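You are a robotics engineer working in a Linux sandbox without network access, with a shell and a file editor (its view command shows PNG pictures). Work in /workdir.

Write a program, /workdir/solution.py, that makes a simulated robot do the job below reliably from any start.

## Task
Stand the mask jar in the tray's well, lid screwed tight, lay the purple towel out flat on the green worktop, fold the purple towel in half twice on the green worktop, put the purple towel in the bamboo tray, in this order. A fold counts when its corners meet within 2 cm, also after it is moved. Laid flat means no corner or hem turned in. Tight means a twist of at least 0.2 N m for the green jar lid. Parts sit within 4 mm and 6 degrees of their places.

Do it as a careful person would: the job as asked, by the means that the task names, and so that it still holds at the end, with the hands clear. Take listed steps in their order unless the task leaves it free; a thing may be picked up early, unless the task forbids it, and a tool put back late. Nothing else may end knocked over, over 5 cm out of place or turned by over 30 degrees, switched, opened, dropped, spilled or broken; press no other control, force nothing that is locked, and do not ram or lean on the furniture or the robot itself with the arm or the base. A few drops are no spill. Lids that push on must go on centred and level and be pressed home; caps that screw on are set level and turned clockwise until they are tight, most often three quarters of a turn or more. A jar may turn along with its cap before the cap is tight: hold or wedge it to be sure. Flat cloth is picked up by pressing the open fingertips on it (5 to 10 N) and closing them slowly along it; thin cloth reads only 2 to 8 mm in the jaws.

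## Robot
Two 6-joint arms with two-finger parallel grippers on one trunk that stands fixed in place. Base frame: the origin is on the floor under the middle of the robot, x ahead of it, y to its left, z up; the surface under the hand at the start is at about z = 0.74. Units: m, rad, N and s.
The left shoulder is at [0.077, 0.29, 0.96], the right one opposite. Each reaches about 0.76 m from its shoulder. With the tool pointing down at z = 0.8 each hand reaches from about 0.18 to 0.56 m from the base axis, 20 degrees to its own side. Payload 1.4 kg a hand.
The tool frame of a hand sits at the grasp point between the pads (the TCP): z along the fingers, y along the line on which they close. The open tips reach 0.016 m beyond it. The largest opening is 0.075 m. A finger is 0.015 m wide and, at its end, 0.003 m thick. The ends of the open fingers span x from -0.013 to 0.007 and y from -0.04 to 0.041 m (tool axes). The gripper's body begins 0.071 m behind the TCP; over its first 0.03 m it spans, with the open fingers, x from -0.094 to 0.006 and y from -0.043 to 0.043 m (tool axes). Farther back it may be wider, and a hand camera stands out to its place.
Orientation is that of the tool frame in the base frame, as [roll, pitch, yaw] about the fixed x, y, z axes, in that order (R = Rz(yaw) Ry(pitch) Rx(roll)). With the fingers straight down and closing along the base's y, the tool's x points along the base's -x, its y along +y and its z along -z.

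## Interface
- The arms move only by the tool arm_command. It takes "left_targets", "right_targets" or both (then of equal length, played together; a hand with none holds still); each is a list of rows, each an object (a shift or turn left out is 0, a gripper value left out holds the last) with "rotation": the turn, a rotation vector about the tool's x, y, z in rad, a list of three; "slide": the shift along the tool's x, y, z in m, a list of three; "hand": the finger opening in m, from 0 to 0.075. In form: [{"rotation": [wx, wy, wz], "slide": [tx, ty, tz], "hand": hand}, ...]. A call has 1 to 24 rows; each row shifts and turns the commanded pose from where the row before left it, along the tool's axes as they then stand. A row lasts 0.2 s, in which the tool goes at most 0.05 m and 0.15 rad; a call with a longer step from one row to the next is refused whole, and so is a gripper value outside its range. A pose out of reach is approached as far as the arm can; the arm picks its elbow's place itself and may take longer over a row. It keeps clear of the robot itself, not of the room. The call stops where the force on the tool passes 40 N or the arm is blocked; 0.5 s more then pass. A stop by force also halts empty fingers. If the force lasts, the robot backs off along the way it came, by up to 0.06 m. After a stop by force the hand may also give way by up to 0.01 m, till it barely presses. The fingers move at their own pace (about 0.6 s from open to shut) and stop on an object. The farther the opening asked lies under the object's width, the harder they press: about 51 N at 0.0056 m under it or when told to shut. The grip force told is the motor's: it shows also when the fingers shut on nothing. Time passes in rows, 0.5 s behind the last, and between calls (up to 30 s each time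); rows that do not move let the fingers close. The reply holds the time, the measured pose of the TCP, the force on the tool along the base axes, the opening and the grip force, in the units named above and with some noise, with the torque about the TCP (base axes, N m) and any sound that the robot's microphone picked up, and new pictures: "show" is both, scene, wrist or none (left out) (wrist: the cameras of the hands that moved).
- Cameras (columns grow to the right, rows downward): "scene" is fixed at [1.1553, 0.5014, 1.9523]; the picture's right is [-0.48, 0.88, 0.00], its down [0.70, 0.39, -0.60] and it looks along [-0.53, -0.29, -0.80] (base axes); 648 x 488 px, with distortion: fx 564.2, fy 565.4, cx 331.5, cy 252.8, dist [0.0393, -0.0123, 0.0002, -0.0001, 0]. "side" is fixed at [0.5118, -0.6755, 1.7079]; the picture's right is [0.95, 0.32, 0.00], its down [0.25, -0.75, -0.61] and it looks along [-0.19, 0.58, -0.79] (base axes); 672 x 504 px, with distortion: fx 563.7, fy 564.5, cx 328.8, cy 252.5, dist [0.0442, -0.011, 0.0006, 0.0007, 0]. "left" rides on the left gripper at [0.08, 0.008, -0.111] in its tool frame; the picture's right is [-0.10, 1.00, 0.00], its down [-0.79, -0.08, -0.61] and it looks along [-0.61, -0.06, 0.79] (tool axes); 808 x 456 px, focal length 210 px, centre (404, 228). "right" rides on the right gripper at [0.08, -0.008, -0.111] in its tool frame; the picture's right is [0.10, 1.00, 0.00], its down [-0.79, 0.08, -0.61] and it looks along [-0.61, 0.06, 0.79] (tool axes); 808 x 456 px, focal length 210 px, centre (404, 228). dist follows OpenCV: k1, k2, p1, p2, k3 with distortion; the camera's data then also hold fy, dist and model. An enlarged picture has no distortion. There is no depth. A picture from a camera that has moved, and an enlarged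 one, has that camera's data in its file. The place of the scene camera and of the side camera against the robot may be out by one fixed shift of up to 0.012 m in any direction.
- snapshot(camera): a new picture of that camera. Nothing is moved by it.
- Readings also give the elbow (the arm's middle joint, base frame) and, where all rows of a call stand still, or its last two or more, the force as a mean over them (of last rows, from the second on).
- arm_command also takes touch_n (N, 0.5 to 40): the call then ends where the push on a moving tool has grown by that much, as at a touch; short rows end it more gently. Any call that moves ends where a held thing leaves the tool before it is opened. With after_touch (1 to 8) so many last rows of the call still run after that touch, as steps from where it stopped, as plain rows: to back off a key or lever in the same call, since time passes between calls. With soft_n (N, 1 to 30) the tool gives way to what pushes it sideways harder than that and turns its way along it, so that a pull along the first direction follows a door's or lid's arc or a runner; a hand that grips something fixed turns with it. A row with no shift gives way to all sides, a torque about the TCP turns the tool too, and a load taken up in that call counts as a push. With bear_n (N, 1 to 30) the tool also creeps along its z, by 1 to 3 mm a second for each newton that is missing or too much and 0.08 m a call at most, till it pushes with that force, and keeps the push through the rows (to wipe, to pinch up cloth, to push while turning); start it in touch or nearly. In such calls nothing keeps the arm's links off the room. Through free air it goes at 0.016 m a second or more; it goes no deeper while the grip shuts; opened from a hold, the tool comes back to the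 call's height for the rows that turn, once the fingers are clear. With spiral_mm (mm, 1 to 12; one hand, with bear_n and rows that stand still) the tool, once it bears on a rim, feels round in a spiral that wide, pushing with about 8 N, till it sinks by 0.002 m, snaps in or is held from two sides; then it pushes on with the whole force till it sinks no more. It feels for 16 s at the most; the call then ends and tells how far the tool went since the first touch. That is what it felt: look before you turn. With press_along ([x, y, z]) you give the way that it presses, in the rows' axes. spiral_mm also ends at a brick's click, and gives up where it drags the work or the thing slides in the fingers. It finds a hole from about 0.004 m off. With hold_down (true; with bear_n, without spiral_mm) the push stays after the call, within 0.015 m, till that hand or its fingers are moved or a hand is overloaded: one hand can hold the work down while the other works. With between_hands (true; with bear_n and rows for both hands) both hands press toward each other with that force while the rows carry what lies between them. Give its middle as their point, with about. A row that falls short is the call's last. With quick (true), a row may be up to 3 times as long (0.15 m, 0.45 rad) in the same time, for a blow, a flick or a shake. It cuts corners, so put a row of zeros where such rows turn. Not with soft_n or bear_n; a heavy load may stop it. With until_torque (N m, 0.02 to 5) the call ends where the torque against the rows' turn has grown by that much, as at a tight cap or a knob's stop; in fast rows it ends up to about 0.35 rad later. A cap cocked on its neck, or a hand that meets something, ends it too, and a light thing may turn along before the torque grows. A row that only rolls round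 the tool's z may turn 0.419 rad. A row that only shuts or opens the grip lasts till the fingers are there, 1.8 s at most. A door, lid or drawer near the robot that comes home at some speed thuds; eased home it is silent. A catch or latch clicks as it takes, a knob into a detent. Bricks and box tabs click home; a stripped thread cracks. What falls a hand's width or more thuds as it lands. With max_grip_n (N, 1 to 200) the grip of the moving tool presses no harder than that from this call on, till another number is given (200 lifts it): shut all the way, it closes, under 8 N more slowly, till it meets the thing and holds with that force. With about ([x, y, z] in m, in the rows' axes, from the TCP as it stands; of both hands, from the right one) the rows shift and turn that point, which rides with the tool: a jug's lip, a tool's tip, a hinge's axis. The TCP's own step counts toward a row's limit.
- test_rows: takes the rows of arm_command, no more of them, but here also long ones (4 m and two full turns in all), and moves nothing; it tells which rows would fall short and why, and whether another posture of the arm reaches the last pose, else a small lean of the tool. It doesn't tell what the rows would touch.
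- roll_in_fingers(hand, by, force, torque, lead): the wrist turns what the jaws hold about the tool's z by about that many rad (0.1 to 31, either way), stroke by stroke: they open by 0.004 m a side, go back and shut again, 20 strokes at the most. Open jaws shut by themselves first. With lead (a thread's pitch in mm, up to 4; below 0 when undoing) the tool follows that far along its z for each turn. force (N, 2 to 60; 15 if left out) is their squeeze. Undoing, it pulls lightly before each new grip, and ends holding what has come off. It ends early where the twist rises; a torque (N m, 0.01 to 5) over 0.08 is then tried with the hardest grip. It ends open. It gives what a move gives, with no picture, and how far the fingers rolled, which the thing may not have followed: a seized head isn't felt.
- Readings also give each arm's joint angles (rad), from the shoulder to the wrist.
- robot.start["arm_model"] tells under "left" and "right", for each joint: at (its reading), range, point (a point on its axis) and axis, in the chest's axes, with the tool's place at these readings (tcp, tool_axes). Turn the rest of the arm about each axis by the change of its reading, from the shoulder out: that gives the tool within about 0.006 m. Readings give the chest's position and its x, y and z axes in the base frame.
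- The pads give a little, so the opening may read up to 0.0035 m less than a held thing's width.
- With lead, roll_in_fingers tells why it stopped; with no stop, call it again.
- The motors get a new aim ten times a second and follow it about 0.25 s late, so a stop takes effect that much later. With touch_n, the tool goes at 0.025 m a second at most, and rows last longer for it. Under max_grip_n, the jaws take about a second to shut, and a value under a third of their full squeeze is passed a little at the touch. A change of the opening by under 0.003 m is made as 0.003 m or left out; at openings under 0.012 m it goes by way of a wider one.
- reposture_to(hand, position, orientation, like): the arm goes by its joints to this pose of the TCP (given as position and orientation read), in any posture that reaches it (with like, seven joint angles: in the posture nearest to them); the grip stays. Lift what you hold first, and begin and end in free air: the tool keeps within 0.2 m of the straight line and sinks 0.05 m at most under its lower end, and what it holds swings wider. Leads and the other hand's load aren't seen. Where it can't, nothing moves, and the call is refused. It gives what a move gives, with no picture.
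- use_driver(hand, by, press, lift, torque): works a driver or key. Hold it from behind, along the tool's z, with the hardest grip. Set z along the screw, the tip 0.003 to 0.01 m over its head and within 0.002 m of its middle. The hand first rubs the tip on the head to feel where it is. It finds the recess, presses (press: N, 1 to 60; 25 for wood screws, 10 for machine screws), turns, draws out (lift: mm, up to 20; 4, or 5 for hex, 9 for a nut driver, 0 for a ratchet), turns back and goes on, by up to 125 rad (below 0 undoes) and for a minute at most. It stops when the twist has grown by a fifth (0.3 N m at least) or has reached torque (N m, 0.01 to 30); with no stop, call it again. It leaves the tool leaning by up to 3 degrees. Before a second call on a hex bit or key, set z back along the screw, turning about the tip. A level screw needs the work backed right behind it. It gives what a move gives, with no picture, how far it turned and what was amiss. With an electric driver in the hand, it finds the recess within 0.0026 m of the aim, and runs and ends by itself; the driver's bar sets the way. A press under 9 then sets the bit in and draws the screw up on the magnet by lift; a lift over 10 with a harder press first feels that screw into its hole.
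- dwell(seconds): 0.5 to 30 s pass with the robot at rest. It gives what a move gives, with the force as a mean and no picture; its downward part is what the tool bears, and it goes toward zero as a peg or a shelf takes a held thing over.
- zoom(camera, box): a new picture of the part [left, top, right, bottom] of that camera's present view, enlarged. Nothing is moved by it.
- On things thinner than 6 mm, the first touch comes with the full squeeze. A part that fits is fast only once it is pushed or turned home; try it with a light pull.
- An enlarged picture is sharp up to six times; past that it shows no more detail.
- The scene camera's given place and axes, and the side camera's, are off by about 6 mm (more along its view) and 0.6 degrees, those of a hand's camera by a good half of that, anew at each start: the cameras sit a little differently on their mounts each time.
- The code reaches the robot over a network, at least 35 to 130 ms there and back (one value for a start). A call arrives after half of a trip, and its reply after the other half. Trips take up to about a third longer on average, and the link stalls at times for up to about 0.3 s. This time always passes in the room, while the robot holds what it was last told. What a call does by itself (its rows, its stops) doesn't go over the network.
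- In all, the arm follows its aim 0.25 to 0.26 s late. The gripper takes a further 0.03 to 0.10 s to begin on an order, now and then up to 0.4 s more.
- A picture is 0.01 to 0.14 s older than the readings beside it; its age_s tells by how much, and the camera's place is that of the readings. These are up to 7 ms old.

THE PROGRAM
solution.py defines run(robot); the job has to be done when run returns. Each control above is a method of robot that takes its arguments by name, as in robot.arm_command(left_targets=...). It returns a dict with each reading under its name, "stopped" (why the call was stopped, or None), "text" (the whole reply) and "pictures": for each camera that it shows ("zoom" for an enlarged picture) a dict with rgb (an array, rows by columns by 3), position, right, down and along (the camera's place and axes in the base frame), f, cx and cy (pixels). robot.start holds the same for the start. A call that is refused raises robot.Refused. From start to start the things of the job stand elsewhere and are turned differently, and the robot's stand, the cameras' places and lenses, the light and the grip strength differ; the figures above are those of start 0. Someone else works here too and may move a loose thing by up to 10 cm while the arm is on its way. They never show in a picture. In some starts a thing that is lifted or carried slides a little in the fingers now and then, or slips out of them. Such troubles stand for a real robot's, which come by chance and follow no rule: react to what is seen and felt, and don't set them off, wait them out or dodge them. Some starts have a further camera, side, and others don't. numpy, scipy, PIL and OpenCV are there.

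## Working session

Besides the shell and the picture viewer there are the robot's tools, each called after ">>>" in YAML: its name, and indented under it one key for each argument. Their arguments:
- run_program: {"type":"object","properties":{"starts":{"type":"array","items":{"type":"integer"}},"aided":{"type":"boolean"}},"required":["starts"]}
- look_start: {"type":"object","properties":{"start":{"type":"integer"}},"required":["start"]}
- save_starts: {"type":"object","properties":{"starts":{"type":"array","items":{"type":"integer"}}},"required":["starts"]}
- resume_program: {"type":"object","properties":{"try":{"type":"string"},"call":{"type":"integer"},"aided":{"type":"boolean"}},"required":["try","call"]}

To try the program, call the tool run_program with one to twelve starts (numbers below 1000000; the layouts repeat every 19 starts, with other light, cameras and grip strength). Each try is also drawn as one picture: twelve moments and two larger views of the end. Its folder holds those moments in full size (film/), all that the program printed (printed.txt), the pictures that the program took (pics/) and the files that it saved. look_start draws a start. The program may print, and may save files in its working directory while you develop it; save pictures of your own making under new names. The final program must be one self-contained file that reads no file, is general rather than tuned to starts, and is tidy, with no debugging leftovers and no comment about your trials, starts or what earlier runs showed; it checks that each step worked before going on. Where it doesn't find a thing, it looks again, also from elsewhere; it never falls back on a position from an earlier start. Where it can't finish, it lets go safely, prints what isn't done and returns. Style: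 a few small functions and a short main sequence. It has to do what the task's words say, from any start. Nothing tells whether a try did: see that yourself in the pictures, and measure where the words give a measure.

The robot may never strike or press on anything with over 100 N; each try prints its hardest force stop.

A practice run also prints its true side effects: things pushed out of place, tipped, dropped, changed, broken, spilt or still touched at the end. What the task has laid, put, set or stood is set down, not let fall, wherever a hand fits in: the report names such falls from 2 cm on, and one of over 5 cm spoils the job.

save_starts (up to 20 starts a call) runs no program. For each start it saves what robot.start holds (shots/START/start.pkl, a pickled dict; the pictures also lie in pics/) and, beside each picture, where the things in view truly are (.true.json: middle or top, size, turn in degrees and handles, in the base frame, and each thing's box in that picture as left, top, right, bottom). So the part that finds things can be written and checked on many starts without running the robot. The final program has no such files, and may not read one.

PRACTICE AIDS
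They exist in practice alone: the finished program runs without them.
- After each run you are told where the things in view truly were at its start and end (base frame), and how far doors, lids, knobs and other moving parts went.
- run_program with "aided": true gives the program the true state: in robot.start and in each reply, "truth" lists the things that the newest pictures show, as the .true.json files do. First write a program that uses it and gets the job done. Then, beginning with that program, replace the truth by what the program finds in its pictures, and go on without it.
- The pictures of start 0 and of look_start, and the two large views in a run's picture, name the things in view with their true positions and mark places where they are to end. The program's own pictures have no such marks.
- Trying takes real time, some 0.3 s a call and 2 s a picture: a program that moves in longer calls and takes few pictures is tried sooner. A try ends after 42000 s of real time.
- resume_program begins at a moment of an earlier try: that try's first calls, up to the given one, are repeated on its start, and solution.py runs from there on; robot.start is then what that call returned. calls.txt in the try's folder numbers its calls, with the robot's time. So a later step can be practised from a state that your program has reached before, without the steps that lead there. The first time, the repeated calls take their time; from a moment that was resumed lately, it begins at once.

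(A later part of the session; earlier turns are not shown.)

>>> run_program:
  starts: [200,201,202,203,204,205,206,207,208,209,210,211]
  aided: true

```text
start 200: the program ran to its end; ended at 1448 s after 841 calls; force stops 0; side effects: none; picture: runs/119_start200/film.png
truly, at the start (base frame, m): mask jar middle [0.444, 0.243, 0.764], turned 123.0 degrees; green jar lid middle [0.353, 0.292, 0.747], turned 148.0 degrees; purple towel middle [0.441, 0.039, 0.766], its own corners [[0.352, 0.016, 0.743], [0.477, -0.083, 0.743], [0.558, 0.067, 0.755], [0.346, 0.032, 0.777]], 25% lying open; green worktop top [0.535, -0.012, 0.74], turned -90.0 degrees; tray top [0.401, -0.348, 0.745], turned -90.0 degrees; compact lid middle [0.405, 0.57, 0.814], turned to -0.0 degrees (shut 0.0, open 115.0); blush compact middle [0.405, 0.57, 0.805], turned -90.0 degrees; tester wipe middle [0.504, 0.517, 0.804], its own corners [[0.473, 0.55, 0.803], [0.475, 0.49, 0.803], [0.535, 0.484, 0.803], [0.533, 0.544, 0.803]], 100% lying open; stray mascara middle [0.495, 0.63, 0.86], turned 0.0 degrees; tester brush middle [0.438, 0.687, 0.808], turned 86.0 degrees; tester brush middle [0.438, 0.727, 0.808], turned 86.0 degrees; bamboo tray middle [0.437, -0.348, 0.753], turned -90.0 degrees; glass cloth middle [0.638, 0.588, 0.803], its own corners [[0.559, 0.66, 0.804], [0.567, 0.512, 0.803], [0.714, 0.517, 0.803], [0.706, 0.665, 0.803]], 100% lying open
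truly, at the end (base frame, m): mask jar middle [0.571, -0.348, 0.769], turned 16.0 degrees; green jar lid middle [0.571, -0.348, 0.791], turned 157.0 degrees; purple towel middle [0.413, -0.323, 0.758], its own corners [[0.308, -0.265, 0.767], [0.302, -0.262, 0.758], [0.314, -0.266, 0.753], [0.321, -0.26, 0.752]], 26% lying open; green worktop top [0.535, -0.012, 0.74], turned -90.0 degrees; tray top [0.401, -0.348, 0.745], turned -90.0 degrees; compact lid middle [0.405, 0.57, 0.814], turned to -0.0 degrees (shut 0.0, open 115.0); blush compact middle [0.405, 0.57, 0.805], turned -90.0 degrees; bamboo tray middle [0.438, -0.348, 0.753], turned -90.0 degrees; tester wipe middle [0.504, 0.517, 0.804], its own corners [[0.473, 0.55, 0.803], [0.475, 0.49, 0.803], [0.535, 0.484, 0.803], [0.533, 0.544, 0.803]], 100% lying open; pink scent flask middle [0.375, -0.633, 0.774], turned -85.0 degrees; stray mascara middle [0.495, 0.63, 0.86], turned 0.0 degrees; tester brush middle [0.438, 0.687, 0.808], turned 86.0 degrees; purple scent flask middle [0.391, -0.703, 0.774], turned -87.0 degrees; atomiser pump middle [0.525, -0.653, 0.782], turned -90.0 degrees; tester brush middle [0.438, 0.727, 0.808], turned 86.0 degrees; atomiser pump middle [0.525, -0.703, 0.782], turned -90.0 degrees
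truly, parts that move: compact lid turns from 0 (shut) to 115 (open) degrees: -0 at the start, -0 to -0 on the way, -0 at the end
Trying again: a hand was stopped over the towel
Trying again: a hand was stopped on its way

start 201: the program ran to its end; ended at 1391 s after 734 calls; force stops 0; side effects: none; picture: runs/119_start201/film.png
truly, at the start (base frame, m): mask jar middle [0.498, 0.17, 0.764], turned 72.0 degrees; green jar lid middle [0.252, 0.165, 0.747], turned -137.0 degrees; purple towel middle [0.394, 0.081, 0.764], its own corners [[0.312, 0.024, 0.743], [0.472, -0.017, 0.743], [0.531, 0.095, 0.743], [0.301, 0.04, 0.759]], 26% lying open; green worktop top [0.435, -0.062, 0.74], turned -90.0 degrees; tray top [0.301, -0.397, 0.745], turned -90.0 degrees; compact lid middle [0.305, 0.52, 0.814], turned to -0.0 degrees (shut 0.0, open 115.0); blush compact middle [0.305, 0.52, 0.805], turned -90.0 degrees; stray mascara middle [0.395, 0.58, 0.86], turned 0.0 degrees; tester wipe middle [0.404, 0.467, 0.804], its own corners [[0.373, 0.5, 0.803], [0.375, 0.44, 0.803], [0.435, 0.434, 0.803], [0.433, 0.494, 0.803]], 100% lying open; tester brush middle [0.338, 0.637, 0.808], turned 86.0 degrees; tester brush middle [0.338, 0.677, 0.808], turned 86.0 degrees; bamboo tray middle [0.337, -0.397, 0.753], turned -90.0 degrees; glass cloth middle [0.538, 0.538, 0.803], its own corners [[0.459, 0.61, 0.804], [0.467, 0.462, 0.803], [0.614, 0.467, 0.803], [0.606, 0.615, 0.803]], 100% lying open
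truly, at the end (base frame, m): mask jar middle [0.471, -0.395, 0.769], turned -95.0 degrees; green jar lid middle [0.471, -0.395, 0.791], turned -103.0 degrees; purple towel middle [0.308, -0.367, 0.757], its own corners [[0.191, -0.305, 0.76], [0.213, -0.305, 0.768], [0.205, -0.309, 0.748], [0.2, -0.306, 0.754]], 25% lying open; green worktop top [0.435, -0.062, 0.74], turned -90.0 degrees; tray top [0.301, -0.392, 0.745], turned -91.0 degrees; compact lid middle [0.305, 0.52, 0.814], turned to -0.0 degrees (shut 0.0, open 115.0); blush compact middle [0.305, 0.52, 0.805], turned -90.0 degrees; tester wipe middle [0.404, 0.467, 0.804], its own corners [[0.373, 0.5, 0.803], [0.375, 0.44, 0.803], [0.435, 0.434, 0.803], [0.433, 0.494, 0.803]], 100% lying open; stray mascara middle [0.395, 0.58, 0.86], turned 0.0 degrees; bamboo tray middle [0.337, -0.393, 0.753], turned -91.0 degrees; tester brush middle [0.338, 0.637, 0.808], turned 86.0 degrees; tester brush middle [0.338, 0.677, 0.808], turned 86.0 degrees; glass cloth middle [0.538, 0.538, 0.803], its own corners [[0.459, 0.61, 0.804], [0.467, 0.462, 0.803], [0.614, 0.467, 0.803], [0.606, 0.615, 0.803]], 100% lying open; pink scent flask middle [0.275, -0.683, 0.774], turned -85.0 degrees; atomiser pump middle [0.425, -0.703, 0.782], turned -90.0 degrees; purple scent flask middle [0.291, -0.753, 0.774], turned -87.0 degrees
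truly, parts that move: compact lid turns from 0 (shut) to 115 (open) degrees: -0 at the start, -0 to -0 on the way, -0 at the end
Trying again: the fingers missed the towel
Trying again: the fingers missed the towel

start 202: the program ran to its end; ended at 1421 s after 834 calls; force stops 0; side effects: none; picture: runs/119_start202/film.png
truly, at the start (base frame, m): mask jar middle [0.484, 0.354, 0.764], turned 58.0 degrees; green jar lid middle [0.19, 0.397, 0.747], turned -4.0 degrees; purple towel middle [0.372, 0.141, 0.764], its own corners [[0.296, 0.06, 0.743], [0.467, 0.053, 0.743], [0.499, 0.21, 0.747], [0.288, 0.091, 0.762]], 26% lying open; green worktop top [0.435, 0.038, 0.74], turned -90.0 degrees; tray top [0.301, -0.298, 0.745], turned -90.0 degrees; compact lid middle [0.305, 0.62, 0.814], turned to -0.0 degrees (shut 0.0, open 115.0); blush compact middle [0.305, 0.62, 0.805], turned -90.0 degrees; tester wipe middle [0.404, 0.567, 0.804], its own corners [[0.373, 0.6, 0.803], [0.375, 0.54, 0.803], [0.435, 0.534, 0.803], [0.433, 0.594, 0.803]], 100% lying open; stray mascara middle [0.395, 0.68, 0.86], turned 0.0 degrees; bamboo tray middle [0.337, -0.298, 0.753], turned -90.0 degrees; tester brush middle [0.338, 0.737, 0.808], turned 86.0 degrees; tester brush middle [0.338, 0.777, 0.808], turned 86.0 degrees; glass cloth middle [0.538, 0.638, 0.803], its own corners [[0.459, 0.71, 0.804], [0.467, 0.562, 0.803], [0.614, 0.567, 0.803], [0.606, 0.715, 0.803]], 100% lying open
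truly, at the end (base frame, m): mask jar middle [0.47, -0.297, 0.769], turned -109.0 degrees; green jar lid middle [0.47, -0.297, 0.791], turned 25.0 degrees; purple towel middle [0.301, -0.271, 0.757], its own corners [[0.189, -0.21, 0.761], [0.2, -0.209, 0.769], [0.203, -0.209, 0.748], [0.191, -0.216, 0.755]], 26% lying open; green worktop top [0.435, 0.038, 0.74], turned -90.0 degrees; tray top [0.301, -0.296, 0.745], turned -90.0 degrees; bamboo tray middle [0.337, -0.296, 0.753], turned -90.0 degrees; tester wipe middle [0.404, 0.567, 0.804], its own corners [[0.373, 0.6, 0.803], [0.375, 0.54, 0.803], [0.435, 0.534, 0.803], [0.433, 0.594, 0.803]], 100% lying open; compact lid middle [0.305, 0.62, 0.814], turned to -0.0 degrees (shut 0.0, open 115.0); blush compact middle [0.305, 0.62, 0.805], turned -90.0 degrees; pink scent flask middle [0.275, -0.583, 0.774], turned -85.0 degrees; atomiser pump middle [0.425, -0.603, 0.782], turned -90.0 degrees; stray mascara middle [0.395, 0.68, 0.86], turned 0.0 degrees; purple scent flask middle [0.291, -0.653, 0.774], turned -87.0 degrees; atomiser pump middle [0.425, -0.653, 0.782], turned -90.0 degrees; pump holder middle [0.425, -0.653, 0.769], turned -90.0 degrees; atomiser pump middle [0.425, -0.703, 0.782], turned -90.0 degrees
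truly, parts that move: compact lid turns from 0 (shut) to 115 (open) degrees: -0 at the start, -0 to -0 on the way, -0 at the end; shaker cup turns from 0 (shut) to 360 (open) degrees: -0 at the start, -0 to -0 on the way, -0 at the end
Trying again: the fingers missed the towel

start 203: the program ran to its end; ended at 1189 s after 736 calls; force stops 0; side effects: none; picture: runs/119_start203/film.png
truly, at the start (base frame, m): mask jar middle [0.328, 0.376, 0.764], turned -78.0 degrees; green jar lid middle [0.495, 0.354, 0.747], turned 57.0 degrees; purple towel middle [0.368, 0.01, 0.766], its own corners [[0.296, -0.061, 0.743], [0.461, -0.083, 0.743], [0.45, 0.109, 0.743], [0.284, -0.035, 0.769]], 26% lying open; green worktop top [0.435, -0.012, 0.74], turned -90.0 degrees; tray top [0.301, -0.348, 0.745], turned -90.0 degrees; compact lid middle [0.305, 0.57, 0.814], turned to -0.0 degrees (shut 0.0, open 115.0); blush compact middle [0.305, 0.57, 0.805], turned -90.0 degrees; tester wipe middle [0.404, 0.517, 0.804], its own corners [[0.373, 0.55, 0.803], [0.375, 0.49, 0.803], [0.435, 0.484, 0.803], [0.433, 0.544, 0.803]], 100% lying open; stray mascara middle [0.395, 0.63, 0.86], turned 0.0 degrees; tester brush middle [0.338, 0.687, 0.808], turned 86.0 degrees; bamboo tray middle [0.337, -0.348, 0.753], turned -90.0 degrees; tester brush middle [0.338, 0.727, 0.808], turned 86.0 degrees; glass cloth middle [0.538, 0.588, 0.803], its own corners [[0.459, 0.66, 0.804], [0.467, 0.512, 0.803], [0.614, 0.517, 0.803], [0.606, 0.665, 0.803]], 100% lying open
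truly, at the end (base frame, m): mask jar middle [0.47, -0.331, 0.769], turned 40.0 degrees; green jar lid middle [0.47, -0.331, 0.791], turned -45.0 degrees; purple towel middle [0.307, -0.296, 0.758], its own corners [[0.201, -0.231, 0.755], [0.206, -0.226, 0.77], [0.218, -0.232, 0.748], [0.216, -0.235, 0.753]], 24% lying open; green worktop top [0.435, -0.012, 0.74], turned -90.0 degrees; tray top [0.3, -0.323, 0.745], turned -93.0 degrees; compact lid middle [0.305, 0.57, 0.814], turned to -0.0 degrees (shut 0.0, open 115.0); blush compact middle [0.305, 0.57, 0.805], turned -90.0 degrees; tester wipe middle [0.404, 0.517, 0.804], its own corners [[0.373, 0.55, 0.803], [0.375, 0.49, 0.803], [0.435, 0.484, 0.803], [0.433, 0.544, 0.803]], 100% lying open; bamboo tray middle [0.336, -0.325, 0.753], turned -93.0 degrees; stray mascara middle [0.395, 0.63, 0.86], turned 0.0 degrees; pink scent flask middle [0.275, -0.633, 0.774], turned -85.0 degrees; tester brush middle [0.338, 0.687, 0.808], turned 86.0 degrees; atomiser pump middle [0.425, -0.653, 0.782], turned -90.0 degrees; glass cloth middle [0.538, 0.588, 0.803], its own corners [[0.459, 0.66, 0.804], [0.467, 0.512, 0.803], [0.614, 0.517, 0.803], [0.606, 0.665, 0.803]], 100% lying open; purple scent flask middle [0.291, -0.703, 0.774], turned -87.0 degrees; tester brush middle [0.338, 0.727, 0.808], turned 86.0 degrees
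truly, parts that move: compact lid turns from 0 (shut) to 115 (open) degrees: -0 at the start, -0 to -0 on the way, -0 at the end

start 204: the program ran to its end; ended at 1324 s after 800 calls; force stops 0; side effects: none; picture: runs/119_start204/film.png
truly, at the start (base frame, m): mask jar middle [0.506, 0.336, 0.764], turned 11.0 degrees; green jar lid middle [0.432, 0.227, 0.747], turned -24.0 degrees; purple towel middle [0.466, 0.062, 0.762], its own corners [[0.374, 0.005, 0.743], [0.54, -0.039, 0.743], [0.602, 0.11, 0.743], [0.375, 0.006, 0.769]], 27% lying open; green worktop top [0.535, -0.012, 0.74], turned -90.0 degrees; tray top [0.401, -0.348, 0.745], turned -90.0 degrees; bamboo tray middle [0.437, -0.348, 0.753], turned -90.0 degrees
truly, at the end (base frame, m): mask jar middle [0.575, -0.334, 0.769], turned 159.0 degrees; green jar lid middle [0.575, -0.334, 0.792], turned -9.0 degrees; purple towel middle [0.412, -0.302, 0.757], its own corners [[0.312, -0.239, 0.766], [0.299, -0.239, 0.758], [0.304, -0.242, 0.753], [0.316, -0.237, 0.748]], 25% lying open; green worktop top [0.535, -0.012, 0.74], turned -90.0 degrees; tray top [0.405, -0.328, 0.745], turned -92.0 degrees; compact lid middle [0.405, 0.57, 0.814], turned to -0.0 degrees (shut 0.0, open 115.0); blush compact middle [0.405, 0.57, 0.805], turned -90.0 degrees; bamboo tray middle [0.441, -0.329, 0.753], turned -92.0 degrees; tester wipe middle [0.504, 0.517, 0.804], its own corners [[0.473, 0.55, 0.803], [0.475, 0.49, 0.803], [0.535, 0.484, 0.803], [0.533, 0.544, 0.803]], 100% lying open; pink scent flask middle [0.375, -0.633, 0.774], turned -85.0 degrees; stray mascara middle [0.495, 0.63, 0.86], turned 0.0 degrees; tester brush middle [0.438, 0.687, 0.808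], turned 86.0 degrees; purple scent flask middle [0.391, -0.703, 0.774], turned -87.0 degrees; tester brush middle [0.438, 0.727, 0.808], turned 86.0 degrees; atomiser pump middle [0.525, -0.653, 0.782], turned -90.0 degrees; atomiser pump middle [0.525, -0.703, 0.782], turned -90.0 degrees
truly, parts that move: compact lid turns from 0 (shut) to 115 (open) degrees: -0 at the start, -0 to -0 on the way, -0 at the end
Trying again: a hand was stopped over the towel
Trying again: a hand was stopped on its way
Trying again: a hand was stopped on its way
Trying again: the fingers missed the towel

start 205: the program ran to its end; ended at 1745 s after 939 calls; force stops 0; side effects: none; picture: runs/119_start205/film.png
truly, at the start (base frame, m): mask jar middle [0.674, 0.35, 0.764], turned -63.0 degrees; green jar lid middle [0.506, 0.318, 0.747], turned 99.0 degrees; purple towel middle [0.498, 0.033, 0.764], its own corners [[0.412, 0.013, 0.743], [0.532, -0.09, 0.743], [0.633, 0.034, 0.759], [0.398, 0.012, 0.777]], 27% lying open; tray top [0.401, -0.298, 0.745], turned -90.0 degrees; compact lid middle [0.405, 0.62, 0.814], turned to -0.0 degrees (shut 0.0, open 115.0); blush compact middle [0.405, 0.62, 0.805], turned -90.0 degrees; tester wipe middle [0.504, 0.567, 0.804], its own corners [[0.473, 0.6, 0.803], [0.475, 0.54, 0.803], [0.535, 0.534, 0.803], [0.533, 0.594, 0.803]], 100% lying open; stray mascara middle [0.495, 0.68, 0.86], turned 0.0 degrees; tester brush middle [0.438, 0.737, 0.808], turned 86.0 degrees; bamboo tray middle [0.437, -0.298, 0.753], turned -90.0 degrees; tester brush middle [0.438, 0.777, 0.808], turned 86.0 degrees
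truly, at the end (base frame, m): mask jar middle [0.576, -0.3, 0.769], turned 148.0 degrees; green jar lid middle [0.576, -0.3, 0.791], turned 105.0 degrees; purple towel middle [0.415, -0.269, 0.757], its own corners [[0.309, -0.217, 0.753], [0.32, -0.2, 0.748], [0.317, -0.201, 0.761], [0.307, -0.201, 0.753]], 26% lying open; green worktop top [0.535, 0.038, 0.74], turned -90.0 degrees; tray top [0.407, -0.292, 0.745], turned -93.0 degrees; pink scent flask middle [0.375, -0.583, 0.774], turned -85.0 degrees; compact lid middle [0.405, 0.62, 0.814], turned to -0.0 degrees (shut 0.0, open 115.0); blush compact middle [0.405, 0.62, 0.805], turned -90.0 degrees; bamboo tray middle [0.444, -0.294, 0.753], turned -93.0 degrees; tester wipe middle [0.504, 0.567, 0.804], its own corners [[0.473, 0.6, 0.803], [0.475, 0.54, 0.803], [0.535, 0.534, 0.803], [0.533, 0.594, 0.803]], 100% lying open; purple scent flask middle [0.391, -0.653, 0.774], turned -87.0 degrees; atomiser pump middle [0.525, -0.603, 0.782], turned -90.0 degrees; stray mascara middle [0.495, 0.68, 0.86], turned 0.0 degrees; atomiser pump middle [0.525, -0.653, 0.782], turned -90.0 degrees; teal scent flask middle [0.383, -0.722, 0.774], turned -97.0 degrees; pump holder middle [0.525, -0.653, 0.769], turned -90.0 degrees
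truly, parts that move: compact lid turns from 0 (shut) to 115 (open) degrees: -0 at the start, -0 to -0 on the way, -0 at the end
Trying again: the jar isn't where it was seen
Trying again: the towel was not found

start 206: the program ran to its end; ended at 1253 s after 733 calls; force stops 0; side effects: none; picture: runs/119_start206/film.png
truly, at the start (base frame, m): mask jar middle [0.365, 0.344, 0.764], turned -161.0 degrees; green jar lid middle [0.238, 0.479, 0.747], turned -127.0 degrees; purple towel middle [0.407, 0.213, 0.765], its own corners [[0.326, 0.16, 0.743], [0.48, 0.102, 0.743], [0.52, 0.29, 0.743], [0.307, 0.196, 0.777]], 27% lying open; green worktop top [0.435, 0.088, 0.74], turned -90.0 degrees; tray top [0.301, -0.248, 0.745], turned -90.0 degrees; bamboo tray middle [0.337, -0.248, 0.753], turned -90.0 degrees; tester wipe middle [0.404, 0.617, 0.804], its own corners [[0.373, 0.65, 0.803], [0.375, 0.59, 0.803], [0.435, 0.584, 0.803], [0.433, 0.644, 0.803]], 100% lying open
truly, at the end (base frame, m): mask jar middle [0.47, -0.247, 0.769], turned 80.0 degrees; green jar lid middle [0.47, -0.247, 0.79], turned -142.0 degrees; purple towel middle [0.307, -0.222, 0.757], its own corners [[0.209, -0.159, 0.748], [0.202, -0.159, 0.754], [0.2, -0.159, 0.759], [0.214, -0.159, 0.765]], 25% lying open; green worktop top [0.435, 0.088, 0.74], turned -90.0 degrees; tray top [0.301, -0.246, 0.745], turned -90.0 degrees; pink scent flask middle [0.275, -0.533, 0.774], turned -85.0 degrees; atomiser pump middle [0.425, -0.553, 0.782], turned -90.0 degrees; purple scent flask middle [0.291, -0.603, 0.774], turned -87.0 degrees; bamboo tray middle [0.337, -0.246, 0.753], turned -90.0 degrees; tester wipe middle [0.404, 0.617, 0.804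], its own corners [[0.373, 0.65, 0.803], [0.375, 0.59, 0.803], [0.435, 0.584, 0.803], [0.433, 0.644, 0.803]], 100% lying open; atomiser pump middle [0.425, -0.603, 0.782], turned -90.0 degrees; compact lid middle [0.305, 0.67, 0.814], turned to -0.0 degrees (shut 0.0, open 115.0); blush compact middle [0.305, 0.67, 0.805], turned -90.0 degrees; pump holder middle [0.425, -0.603, 0.769], turned -90.0 degrees; teal scent flask middle [0.283, -0.672, 0.774], turned -97.0 degrees; atomiser pump middle [0.425, -0.653, 0.782], turned -90.0 degrees
truly, parts that move: compact lid turns from 0 (shut) to 115 (open) degrees: -0 at the start, -0 to -0 on the way, -0 at the end; shaker cup turns from 0 (shut) to 360 (open) degrees: -0 at the start, -0 to -0 on the way, -0 at the end
Trying again: the fingers missed the towel

start 207: the program ran to its end; ended at 1054 s after 619 calls; force stops 0; side effects: none; picture: runs/119_start207/film.png
truly, at the start (base frame, m): mask jar middle [0.545, 0.267, 0.764], turned -86.0 degrees; green jar lid middle [0.253, 0.324, 0.747], turned 68.0 degrees; purple towel middle [0.439, 0.132, 0.765], its own corners [[0.364, 0.059, 0.743], [0.528, 0.044, 0.743], [0.533, 0.218, 0.766], [0.354, 0.078, 0.773]], 26% lying open; green worktop top [0.435, 0.038, 0.74], turned -90.0 degrees; tray top [0.301, -0.298, 0.745], turned -90.0 degrees; compact lid middle [0.305, 0.62, 0.814], turned to -0.0 degrees (shut 0.0, open 115.0); blush compact middle [0.305, 0.62, 0.805], turned -90.0 degrees; tester wipe middle [0.404, 0.567, 0.804], its own corners [[0.373, 0.6, 0.803], [0.375, 0.54, 0.803], [0.435, 0.534, 0.803], [0.433, 0.594, 0.803]], 100% lying open; stray mascara middle [0.395, 0.68, 0.86], turned 0.0 degrees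; bamboo tray middle [0.337, -0.298, 0.753], turned -90.0 degrees; tester brush middle [0.338, 0.737, 0.808], turned 86.0 degrees; tester brush middle [0.338, 0.777, 0.808], turned 86.0 degrees; glass cloth middle [0.538, 0.638, 0.803], its own corners [[0.459, 0.71, 0.804], [0.467, 0.562, 0.803], [0.614, 0.567, 0.803], [0.606, 0.715, 0.803]], 100% lying open
truly, at the end (base frame, m): mask jar middle [0.469, -0.298, 0.769], turned 26.0 degrees; green jar lid middle [0.469, -0.298, 0.79], turned -8.0 degrees; purple towel middle [0.305, -0.268, 0.759], its own corners [[0.213, -0.204, 0.776], [0.208, -0.211, 0.761], [0.199, -0.212, 0.753], [0.2, -0.211, 0.748]], 24% lying open; green worktop top [0.435, 0.038, 0.74], turned -90.0 degrees; tray top [0.3, -0.298, 0.745], turned -90.0 degrees; bamboo tray middle [0.337, -0.298, 0.753], turned -90.0 degrees; pink scent flask middle [0.275, -0.583, 0.774], turned -85.0 degrees; tester wipe middle [0.404, 0.567, 0.804], its own corners [[0.373, 0.6, 0.803], [0.375, 0.54, 0.803], [0.435, 0.534, 0.803], [0.433, 0.594, 0.803]], 100% lying open; compact lid middle [0.305, 0.62, 0.814], turned to -0.0 degrees (shut 0.0, open 115.0); blush compact middle [0.305, 0.62, 0.805], turned -90.0 degrees; atomiser pump middle [0.425, -0.603, 0.782], turned -90.0 degrees; purple scent flask middle [0.291, -0.653, 0.774], turned -87.0 degrees; stray mascara middle [0.395, 0.68, 0.86], turned 0.0 degrees; atomiser pump middle [0.425, -0.653, 0.782], turned -90.0 degrees; pump holder middle [0.425, -0.653, 0.769], turned -90.0 degrees; atomiser pump middle [0.425, -0.703, 0.782], turned -90.0 degrees
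truly, parts that move: compact lid turns from 0 (shut) to 115 (open) degrees: -0 at the start, -0 to -0 on the way, -0 at the end
Trying again: a hand was stopped on its way
Trying again: the closed jar slipped out of the fingers

start 208: the program ran to its end; ended at 1410 s after 807 calls; force stops 0; side effects: none; picture: runs/119_start208/film.png
truly, at the start (base frame, m): mask jar middle [0.497, 0.258, 0.764], turned 128.0 degrees; green jar lid middle [0.583, 0.413, 0.747], turned -122.0 degrees; purple towel middle [0.464, 0.122, 0.765], its own corners [[0.378, 0.099, 0.743], [0.499, -0.004, 0.743], [0.568, 0.149, 0.743], [0.366, 0.103, 0.778]], 26% lying open; green worktop top [0.435, 0.038, 0.74], turned -90.0 degrees; tray top [0.301, -0.298, 0.745], turned -90.0 degrees; compact lid middle [0.305, 0.62, 0.814], turned to -0.0 degrees (shut 0.0, open 115.0); blush compact middle [0.305, 0.62, 0.805], turned -90.0 degrees; tester wipe middle [0.404, 0.567, 0.804], its own corners [[0.373, 0.6, 0.803], [0.375, 0.54, 0.803], [0.435, 0.534, 0.803], [0.433, 0.594, 0.803]], 100% lying open; stray mascara middle [0.395, 0.68, 0.86], turned 0.0 degrees; bamboo tray middle [0.337, -0.298, 0.753], turned -90.0 degrees; tester brush middle [0.338, 0.737, 0.808], turned 86.0 degrees; tester brush middle [0.338, 0.777, 0.808], turned 86.0 degrees; glass cloth middle [0.538, 0.638, 0.803], its own corners [[0.459, 0.71, 0.804], [0.467, 0.562, 0.803], [0.614, 0.567, 0.803], [0.606, 0.715, 0.803]], 100% lying open
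truly, at the end (base frame, m): mask jar middle [0.47, -0.294, 0.769], turned 8.0 degrees; green jar lid middle [0.47, -0.294, 0.79], turned -131.0 degrees; purple towel middle [0.307, -0.267, 0.757], its own corners [[0.214, -0.202, 0.768], [0.204, -0.204, 0.764], [0.198, -0.204, 0.753], [0.202, -0.205, 0.748]], 25% lying open; green worktop top [0.435, 0.038, 0.74], turned -90.0 degrees; tray top [0.3, -0.291, 0.745], turned -91.0 degrees; tester wipe middle [0.404, 0.567, 0.804], its own corners [[0.373, 0.6, 0.803], [0.375, 0.54, 0.803], [0.435, 0.534, 0.803], [0.433, 0.594, 0.803]], 100% lying open; compact lid middle [0.305, 0.62, 0.814], turned to -0.0 degrees (shut 0.0, open 115.0); bamboo tray middle [0.337, -0.292, 0.753], turned -91.0 degrees; blush compact middle [0.305, 0.62, 0.805], turned -90.0 degrees; pink scent flask middle [0.275, -0.583, 0.774], turned -85.0 degrees; atomiser pump middle [0.425, -0.603, 0.782], turned -90.0 degrees; stray mascara middle [0.395, 0.68, 0.86], turned 0.0 degrees; purple scent flask middle [0.291, -0.653, 0.774], turned -87.0 degrees; atomiser pump middle [0.425, -0.653, 0.782], turned -90.0 degrees; pump holder middle [0.425, -0.653, 0.769], turned -90.0 degrees; atomiser pump middle [0.425, -0.703, 0.782], turned -90.0 degrees
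truly, parts that move: compact lid turns from 0 (shut) to 115 (open) degrees: -0 at the start, -0 to -0 on the way, -0 at the end; shaker cup turns from 0 (shut) to 360 (open) degrees: -0 at the start, -0 to -0 on the way, -0 at the end

start 209: the program ran to its end; ended at 1195 s after 722 calls; force stops 0; side effects: none; picture: runs/119_start209/film.png
truly, at the start (base frame, m): mask jar middle [0.412, 0.37, 0.764], turned 0.0 degrees; green jar lid middle [0.506, 0.371, 0.747], turned 146.0 degrees; purple towel middle [0.357, 0.093, 0.764], its own corners [[0.27, 0.072, 0.743], [0.391, -0.031, 0.743], [0.471, 0.134, 0.743], [0.257, 0.111, 0.765]], 26% lying open; green worktop top [0.435, -0.012, 0.74], turned -90.0 degrees; tray top [0.301, -0.348, 0.745], turned -90.0 degrees; bamboo tray middle [0.337, -0.348, 0.753], turned -90.0 degrees
truly, at the end (base frame, m): mask jar middle [0.47, -0.348, 0.769], turned -144.0 degrees; green jar lid middle [0.47, -0.348, 0.791], turned -171.0 degrees; purple towel middle [0.31, -0.322, 0.757], its own corners [[0.217, -0.26, 0.748], [0.211, -0.26, 0.754], [0.204, -0.261, 0.763], [0.219, -0.258, 0.77]], 26% lying open; green worktop top [0.435, -0.012, 0.74], turned -90.0 degrees; tray top [0.301, -0.347, 0.745], turned -90.0 degrees; compact lid middle [0.305, 0.57, 0.814], turned to -0.0 degrees (shut 0.0, open 115.0); blush compact middle [0.305, 0.57, 0.805], turned -90.0 degrees; tester wipe middle [0.404, 0.517, 0.804], its own corners [[0.373, 0.55, 0.803], [0.375, 0.49, 0.803], [0.435, 0.484, 0.803], [0.433, 0.544, 0.803]], 100% lying open; bamboo tray middle [0.337, -0.347, 0.753], turned -90.0 degrees; stray mascara middle [0.395, 0.63, 0.86], turned 0.0 degrees; pink scent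 flask middle [0.275, -0.633, 0.774], turned -85.0 degrees; tester brush middle [0.338, 0.687, 0.808], turned 86.0 degrees; atomiser pump middle [0.425, -0.653, 0.782], turned -90.0 degrees; purple scent flask middle [0.291, -0.703, 0.774], turned -87.0 degrees; glass cloth middle [0.538, 0.588, 0.803], its own corners [[0.459, 0.66, 0.804], [0.467, 0.512, 0.803], [0.614, 0.517, 0.803], [0.606, 0.665, 0.803]], 100% lying open; tester brush middle [0.338, 0.727, 0.808], turned 86.0 degrees
truly, parts that move: compact lid turns from 0 (shut) to 115 (open) degrees: -0 at the start, -0 to -0 on the way, -0 at the end; shaker cup turns from 0 (shut) to 360 (open) degrees: -0 at the start, -0 to -0 on the way, -0 at the end
Trying again: the fingers missed the towel
Trying again: the fingers missed the towel

start 210: the program ran to its end; ended at 1696 s after 947 calls; force stops 0; side effects: none; picture: runs/119_start210/film.png
truly, at the start (base frame, m): mask jar middle [0.62, 0.358, 0.764], turned 161.0 degrees; green jar lid middle [0.433, 0.34, 0.747], turned 95.0 degrees; purple towel middle [0.547, 0.082, 0.763], its own corners [[0.455, 0.028, 0.743], [0.62, -0.02, 0.743], [0.675, 0.13, 0.743], [0.455, 0.035, 0.776]], 27% lying open; green worktop top [0.585, 0.038, 0.74], turned -90.0 degrees; tray top [0.451, -0.298, 0.745], turned -90.0 degrees; compact lid middle [0.455, 0.62, 0.814], turned to -0.0 degrees (shut 0.0, open 115.0); blush compact middle [0.455, 0.62, 0.805], turned -90.0 degrees; tester wipe middle [0.554, 0.567, 0.804], its own corners [[0.523, 0.6, 0.803], [0.525, 0.54, 0.803], [0.585, 0.534, 0.803], [0.583, 0.594, 0.803]], 100% lying open; stray mascara middle [0.545, 0.68, 0.86], turned 0.0 degrees; tester brush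 middle [0.488, 0.737, 0.808], turned 86.0 degrees; bamboo tray middle [0.487, -0.298, 0.753], turned -90.0 degrees; tester brush middle [0.488, 0.777, 0.808], turned 86.0 degrees
truly, at the end (base frame, m): mask jar middle [0.622, -0.298, 0.769], turned -176.0 degrees; green jar lid middle [0.622, -0.298, 0.791], turned -105.0 degrees; purple towel middle [0.458, -0.265, 0.76], its own corners [[0.35, -0.211, 0.777], [0.369, -0.209, 0.798], [0.355, -0.21, 0.748], [0.358, -0.207, 0.773]], 24% lying open; green worktop top [0.585, 0.038, 0.74], turned -90.0 degrees; tray top [0.452, -0.297, 0.745], turned -90.0 degrees; pink scent flask middle [0.425, -0.583, 0.774], turned -85.0 degrees; compact lid middle [0.455, 0.62, 0.814], turned to -0.0 degrees (shut 0.0, open 115.0); blush compact middle [0.455, 0.62, 0.805], turned -90.0 degrees; bamboo tray middle [0.489, -0.297, 0.753], turned -90.0 degrees; tester wipe middle [0.554, 0.567, 0.804], its own corners [[0.523, 0.6, 0.803], [0.525, 0.54, 0.803], [0.585, 0.534, 0.803], [0.583, 0.594, 0.803]], 100% lying open; purple scent flask middle [0.441, -0.653, 0.774], turned -87.0 degrees; stray mascara middle [0.545, 0.68, 0.86], turned 0.0 degrees; atomiser pump middle [0.575, -0.603, 0.782], turned -90.0 degrees; teal scent flask middle [0.433, -0.722, 0.774], turned -97.0 degrees; atomiser pump middle [0.575, -0.653, 0.782], turned -90.0 degrees; tester brush middle [0.488, 0.737, 0.808], turned 86.0 degrees
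truly, parts that move: compact lid turns from 0 (shut) to 115 (open) degrees: -0 at the start, -0 to -0 on the way, -0 at the end
Trying again: a hand was stopped on its way
Trying again: the fingers missed the towel
Trying again: the towel was not found
Trying again: the fingers missed the towel

start 211: the program ran to its end; ended at 1369 s after 801 calls; force stops 0; side effects: none; picture: runs/119_start211/film.png
truly, at the start (base frame, m): mask jar middle [0.554, 0.383, 0.764], turned -53.0 degrees; green jar lid middle [0.461, 0.219, 0.747], turned -75.0 degrees; purple towel middle [0.354, 0.099, 0.764], its own corners [[0.278, 0.022, 0.743], [0.45, 0.011, 0.743], [0.445, 0.189, 0.754], [0.276, 0.038, 0.772]], 27% lying open; green worktop top [0.435, -0.012, 0.74], turned -90.0 degrees; tray top [0.301, -0.348, 0.745], turned -90.0 degrees; bamboo tray middle [0.337, -0.348, 0.753], turned -90.0 degrees; tester wipe middle [0.404, 0.517, 0.804], its own corners [[0.373, 0.55, 0.803], [0.375, 0.49, 0.803], [0.435, 0.484, 0.803], [0.433, 0.544, 0.803]], 100% lying open; compact lid middle [0.305, 0.57, 0.814], turned to -0.0 degrees (shut 0.0, open 115.0)
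truly, at the end (base frame, m): mask jar middle [0.469, -0.341, 0.769], turned 178.0 degrees; green jar lid middle [0.469, -0.341, 0.791], turned -119.0 degrees; purple towel middle [0.295, -0.309, 0.759], its own corners [[0.179, -0.258, 0.76], [0.199, -0.253, 0.766], [0.185, -0.253, 0.748], [0.181, -0.249, 0.757]], 24% lying open; green worktop top [0.435, -0.012, 0.74], turned -90.0 degrees; tray top [0.3, -0.337, 0.745], turned -91.0 degrees; compact lid middle [0.305, 0.57, 0.814], turned to -0.0 degrees (shut 0.0, open 115.0); blush compact middle [0.305, 0.57, 0.805], turned -90.0 degrees; tester wipe middle [0.404, 0.517, 0.804], its own corners [[0.373, 0.55, 0.803], [0.375, 0.49, 0.803], [0.435, 0.484, 0.803], [0.433, 0.544, 0.803]], 100% lying open; bamboo tray middle [0.336, -0.338, 0.753], turned -91.0 degrees; stray mascara middle [0.395, 0.63, 0.86], turned 0.0 degrees; pink scent flask middle [0.275, -0.633, 0.774], turned -85.0 degrees; tester brush middle [0.338, 0.687, 0.808], turned 86.0 degrees; atomiser pump middle [0.425, -0.653, 0.782], turned -90.0 degrees; glass cloth middle [0.538, 0.588, 0.803], its own corners [[0.459, 0.66, 0.804], [0.467, 0.512, 0.803], [0.614, 0.517, 0.803], [0.606, 0.665, 0.803]], 100% lying open; purple scent flask middle [0.291, -0.703, 0.774], turned -87.0 degrees; tester brush middle [0.338, 0.727, 0.808], turned 86.0 degrees
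truly, parts that move: compact lid turns from 0 (shut) to 115 (open) degrees: -0 at the start, -0 to -0 on the way, -0 at the end
```

```bash
cd /workdir/dev; sed -i "s/{c\['P'\]\['c1'\]\*1e3:.0f} {c\['P'\]\['slack'\]\*1e3:.0f} //; s/{c.get('creases')} //; s/{c.get('creases2')} //; s/('F2','IN'/('F2','SH','IN'/" lay.py; python3 lay.py 119
```

```text
200@137 L(  9,  6) R( 15, 14) | s(  8,  6) t( 11, 11) u(  9, -2) F2=16 
200@313 L( 11,  3) R(  6,  9) | s( 11,  3) t( 13, -2) u(  9,-10) F2=13 SH=14 IN=21 SQ=17 SQ2=16 
200@524 L( -1,  5) R( 13, 15) | s( -1,  6) t( -3, 17) u( -9, 15) F2=17 SH=19 IN=20 SQ=19 SQ2=19 
201@157 L( 10,  5) R( 18, 15) | s(  9,  5) t( 14,  8) u(  0, -4) F2=18 the towel was lost on the way
201@502 L(  8,  5) R(  5, 15) | s( 11,  6) t( 13, 13) u( -2, -2) F2=21 SH=21 IN=25 SQ=23 SQ2=22 
202@202 L( 14,  3) R( 13, 12) | s( 15,  3) t( 11,  5) u(  5, -2) F2=15 
202@398 L(  7,  3) R( 11, 12) | s(  9,  3) t(  8,  2) u(  6, -8) F2=11 SH=10 IN=13 SQ=12 SQ2=13 
202@599 L(  3,  4) R( 13, 15) | s(  7,  6) t( 17,  4) u(  6,  1) F2=17 SH=17 IN=14 SQ=14 SQ2=14 
203@146 L( 21,  2) R( 18, 11)  the towel isn't where it was seen
203@243 L( 10, -2) R(  7, 14) | s(  9, -2) t( 10, -6) u(  4,-10) F2=12 SH=12 IN=7 SQ=8 SQ2=11 
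203@486 L( -1,  2) R( 10, 18) | s(  0,  3) t(  4, 17) u( -2, 20) F2=20 SH=20 IN=19 SQ=16 SQ2=17 
204@154 L( 14, -1) R(  8, 10) | s( 15,  0) t( 20,  5) u( 25,-12) F2=28 the towel was lost on the way
204@393 L(  7,  6) R(  8, 10)  the fingers missed the towel
204@503 L( 14,  5) R( 11,  9) | s( 15,  4) t( 18,  7) u( 16, -5) F2=19 SH=19 IN=16 SQ=16 SQ2=17 
205@198 L(  0,  7) R(  8, 14)  the fingers missed the towel
205@427 L(  3,  2) R(  9, 15) | s(  5,  1) t( 24,-10) u( 20,-12) F2=26 SH=26 IN=38 SQ=32 SQ2=25 
205@587 L(  1,  5) R(  8, 15) | s(  1,  5) t( 18,  1) u( 13, -5) F2=18 SH=18 IN=22 SQ=22 SQ2=20 
206@142 L(  7,  6) R( 14, 13) | s(  7,  9) t(  9,  2) u(  8, -9) F2=18 
206@316 L( 15, -2) R( 11, 15) | s( 14,  0) t( 39, -9) u( 34, -7) F2=40 SH=42 IN=43 SQ=37 SQ2=20 
206@514 L(  9,  9) R(  8, 10) | s( 10,  8) t(  6,  8) u(  2, -1) F2=13 SH=13 IN=14 SQ=14 SQ2=14 
207@252 L(  7,  2) R(  2,  5) | s(  8,  1) t(  4,  1) u(  2, -8) F2=11 
207@427 L( 11, -3) R( 10, 14) | s( 11, -2) t( 10,-11) u(  3,-11) F2=15 SH=15 IN=9 SQ=10 SQ2=16 
208@173 L( 12,  4) R(  8,  8) | s( 13,  5) t( 17, -1) u( 13, -7) F2=17 
208@346 L( 11,  1) R(  7, 10) | s( 11,  2) t( 19,  1) u( 15, -7) F2=19 SH=19 IN=25 SQ=16 SQ2=14 
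208@536 L(  6,  1) R(  6,  9) | s(  7,  1) t( 11, -4) u(  9,-13) F2=16 SH=15 IN=17 SQ=16 SQ2=16 
209@136 L( 18, -2) R( 14, 14) | s( 23,  0) t( 19,  8) u( 13,  0) F2=23 the towel was lost on the way
209@331 L(  9,  5) R( 10, 14)  the towel's ends were not seen together
209@478 L(  3,  2) R(  7,  8) | s(  3,  3) t(  1,  9) u(  1, -3) F2=12 SH=11 IN=16 SQ=16 SQ2=15 
210@233 L( 10, -1) R(  8, 11) | s( 13, -1) t(  4,  5) u(  2, -3) F2=13 
210@408 L(  6,  5) R( 16, 14) | s(  6,  5) t(  5, 13) u( -6,  7) F2=14 SH=14 IN=18 SQ=17 SQ2=17 
210@587 L( -5,  2) R(  9, 21) | s( -4,  5) t( -6, 11) u( -9, -1) F2=13 SH=13 IN=25 SQ=16 SQ2=19 
211@154 L(  9,  3) R( 10, 13) | s( 11,  3) t(  5,  7) u(  7, -7) F2=14 
211@375 L(  3,  6) R(  9, 11) | s(  5,  6) t(  8,  8) u(  1, -5) F2=15 SH=13 IN=14 SQ=16 SQ2=18 
211@560 L( 11,  0) R( 11, 13) | s( 16,  0) t(  9,  0) u(  2, -7) F2=16 SH=16 IN=23 SQ=22 SQ2=22 
```

```bash
cd /workdir/runs; for s in 203 204 205 209; do echo == $s; grep -B5 -E "CYCLE FAILED (the towel isn|the fingers|the towel's)" 119_start$s/dev.txt | cut -c1-150; done; echo; grep -h -B1 "  ! " 119*/dev.txt | cut -c1-250 | head -40
```

```text
== 203
230 held at [498, -27] along [59, 61, -1, -118] across [22, 0, -10, -13] z [3, 14, 57, 15] spread 180
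232 open at [501, -21] along [53, 55, 16, -124] across [25, 2, -16, -10] z [3, 11, 33, 15] spread 180
234 pinch r [443 7 50] [0.4 -0.44 -0.1] Fz -0.6 gap 2.0
237 corner r [499.  36.] seen-true [(0, -0.1, 25.9), (2, 22.9, 3.9), (3, 0.9, 1.9)]
239 corner r [ 506. -242.] seen-true []
CYCLE FAILED the towel isn't where it was seen
== 204
490 FOLD1 top-bottom R/L [-8, -10] z [19, 6] [-7, -6] z [19, 5] at [472, -226] [484, 211]
491 LAY F1 [[477, 205, 5], [484, 211, 19], [480, -216, 19], [472, -226, 6]]
494 shape 0.515 [[472 -226 6] [480 -216 19] [484 211 19] [477 205 5]] open 0.52 top 22
497 corner r [ 469. -226.] seen-true [(0, -2.3, -0.1), (1, -10.3, -10.1)]
500 pinch r [418 -239 41] [0.18 0.04 -0.0] Fz 23.9 gap 0.0
CYCLE FAILED the fingers missed the towel
== 205
414 FOLD1 top-bottom R/L [9, 14] z [3, 8] [0, 7] z [3, 12] at [469, -172] [492, 270]
415 LAY F1 [[492, 263, 3], [492, 270, 12], [477, -158, 8], [469, -172, 3]]
418 shape 0.517 [[477 -158 8] [469 -172 3] [492 263 3] [492 270 12]] open 0.52 top 22
421 corner r [ 465. -169.] seen-true [(0, -12.9, -11.6), (1, -3.9, 2.4)]
424 pinch r [418 -178 42] [0.19 0.07 -0.04] Fz 20.1 gap 0.0
CYCLE FAILED the fingers missed the towel
== 209
468 corner r [ 489. -195.] seen-true []
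468 crease2 [217.6 -60.  -48.8] [[479 20 14] [469 16 3] [472 -33 72] [481 -22 67]] open 0.27 top 82
471 corner r [ 487. -193.] seen-true []
471 crease2 [215.8 -60.  -48.8] [[479 21 14] [469 16 3] [478 -28 81] [487 -21 77]] open 0.27 top 92
474 beyond 484.9 true -7.9
CYCLE FAILED the towel's ends were not seen together

72 stroke l [352 238 221] [-0.0 0.0 1.3] Fz 0.8 gap 54.5 r [350 242 183] [0.43 1.15 0.92] Fz -0.9 gap 55.4
  ! 91 arm_command ['stopped in row 3 (left hand): the torque grew by the amount asked; the commanded pose is now the measured one']
--
338 grip [308.6 178.7] -0.02668
  ! 341 arm_command ["right hand out of reach, approached as far as the arm can: row 20 (row 20: the arm would meet the robot's body; short by 0.004 m and 0.0 rad)"]
  ! 346 arm_command ["right hand out of reach, approached as far as the arm can: row 1 (row 1: the arm would meet the robot's body; short by 0.012 m and 0.0 rad)"]
  ! 351 arm_command ["right hand out of reach, approached as far as the arm can: row 1 (row 1: the arm would meet the robot's body; short by 0.012 m and 0.0 rad)"]
--
570 grip [500.8  -1.9] 1.11
  ! 572 arm_command ['right hand out of reach, approached as far as the arm can: row 7 (row 7: the arm would meet the other arm; short by 0.01 m and 0.07 rad)']
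  ! 576 arm_command ['right hand out of reach, approached as far as the arm can: row 2 (row 2: the arm would meet the other arm; short by 0.017 m and 0.105 rad)']
  ! 580 arm_command ['right hand out of reach, approached as far as the arm can: row 1 (row 1: the arm would meet the other arm; short by 0.017 m and 0.105 rad)']
--
94 stroke l [353 237 221] [0.03 0.12 1.35] Fz -1.7 gap 54.2 r [353 238 182] [0.45 1.12 -3.01] Fz -0.3 gap 53.6
  ! 113 arm_command ['stopped in row 3 (left hand): the torque grew by the amount asked; the commanded pose is now the measured one']
--
494 pinch r [480 -68 29] [0.01 0.01 -0.79] Fz 7.2 gap 2.2
  ! 495 arm_command ['stopped in row 9 (right hand): the held thing left the tool; the commanded pose is now the measured one']
--
139 stroke l [352 238 219] [0.0 0.0 1.35] Fz 0.3 gap 54.0 r [350 239 181] [0.45 1.13 2.38] Fz 0.6 gap 53.0
  ! 158 arm_command ['stopped in row 3 (left hand): the torque grew by the amount asked; the commanded pose is now the measured one']
--
75 stroke l [347 246 218] [-0.01 0.01 1.3] Fz 0.4 gap 54.4 r [342 247 175] [0.42 1.15 -1.31] Fz -0.4 gap 52.8
  ! 94 arm_command ['stopped in row 10 (left hand): the torque grew by the amount asked; the commanded pose is now the measured one']
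--
501 pinch r [374 45 22] [0.0 0.04 0.46] Fz 9.3 gap 8.0
  ! 502 arm_command ["right hand out of reach, approached as far as the arm can: row 1 (row 1: the arm can't take that pose from this posture; short by 0.0 m and 0.052 rad)"]
--
532 pinch r [350 65 22] [0.05 0.06 -0.98] Fz 8.6 gap 7.0
  ! 533 arm_command ["right hand out of reach, approached as far as the arm can: row 1 (row 1: the arm can't take that pose from this posture; short by 0.0 m and 0.087 rad)"]
538 pinch r [350 65 21] [0.04 0.06 -0.97] Fz 7.3 gap 0.0
  ! 539 arm_command ["right hand out of reach, approached as far as the arm can: row 1 (row 1: the arm can't take that pose from this posture; short by 0.0 m and 0.07 rad)"]
--
92 stroke l [354 240 220] [-0.01 -0.0 1.33] Fz -0.3 gap 54.1 r [355 240 185] [0.44 1.13 0.86] Fz -1.0 gap 54.9
  ! 111 arm_command ['stopped in row 3 (left hand): the torque grew by the amount asked; the commanded pose is now the measured one']
--
164 grip [561.7 -67.2] 0.15
  ! 167 arm_command ['left hand out of reach, approached as far as the arm can: row 6 (row 6: the arm would meet the other arm; short by 0.006 m and 0.0 rad)']
  ! 171 arm_command ['left hand out of reach, approached as far as the arm can: row 1 (row 1: the arm would meet the other arm; short by 0.006 m and 0.0 rad)']
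  ! 176 arm_command ['left hand out of reach, approached as far as the arm can: row 6 (row 6: the arm would meet the other arm; short by 0.006 m and 0.0 rad)']
```

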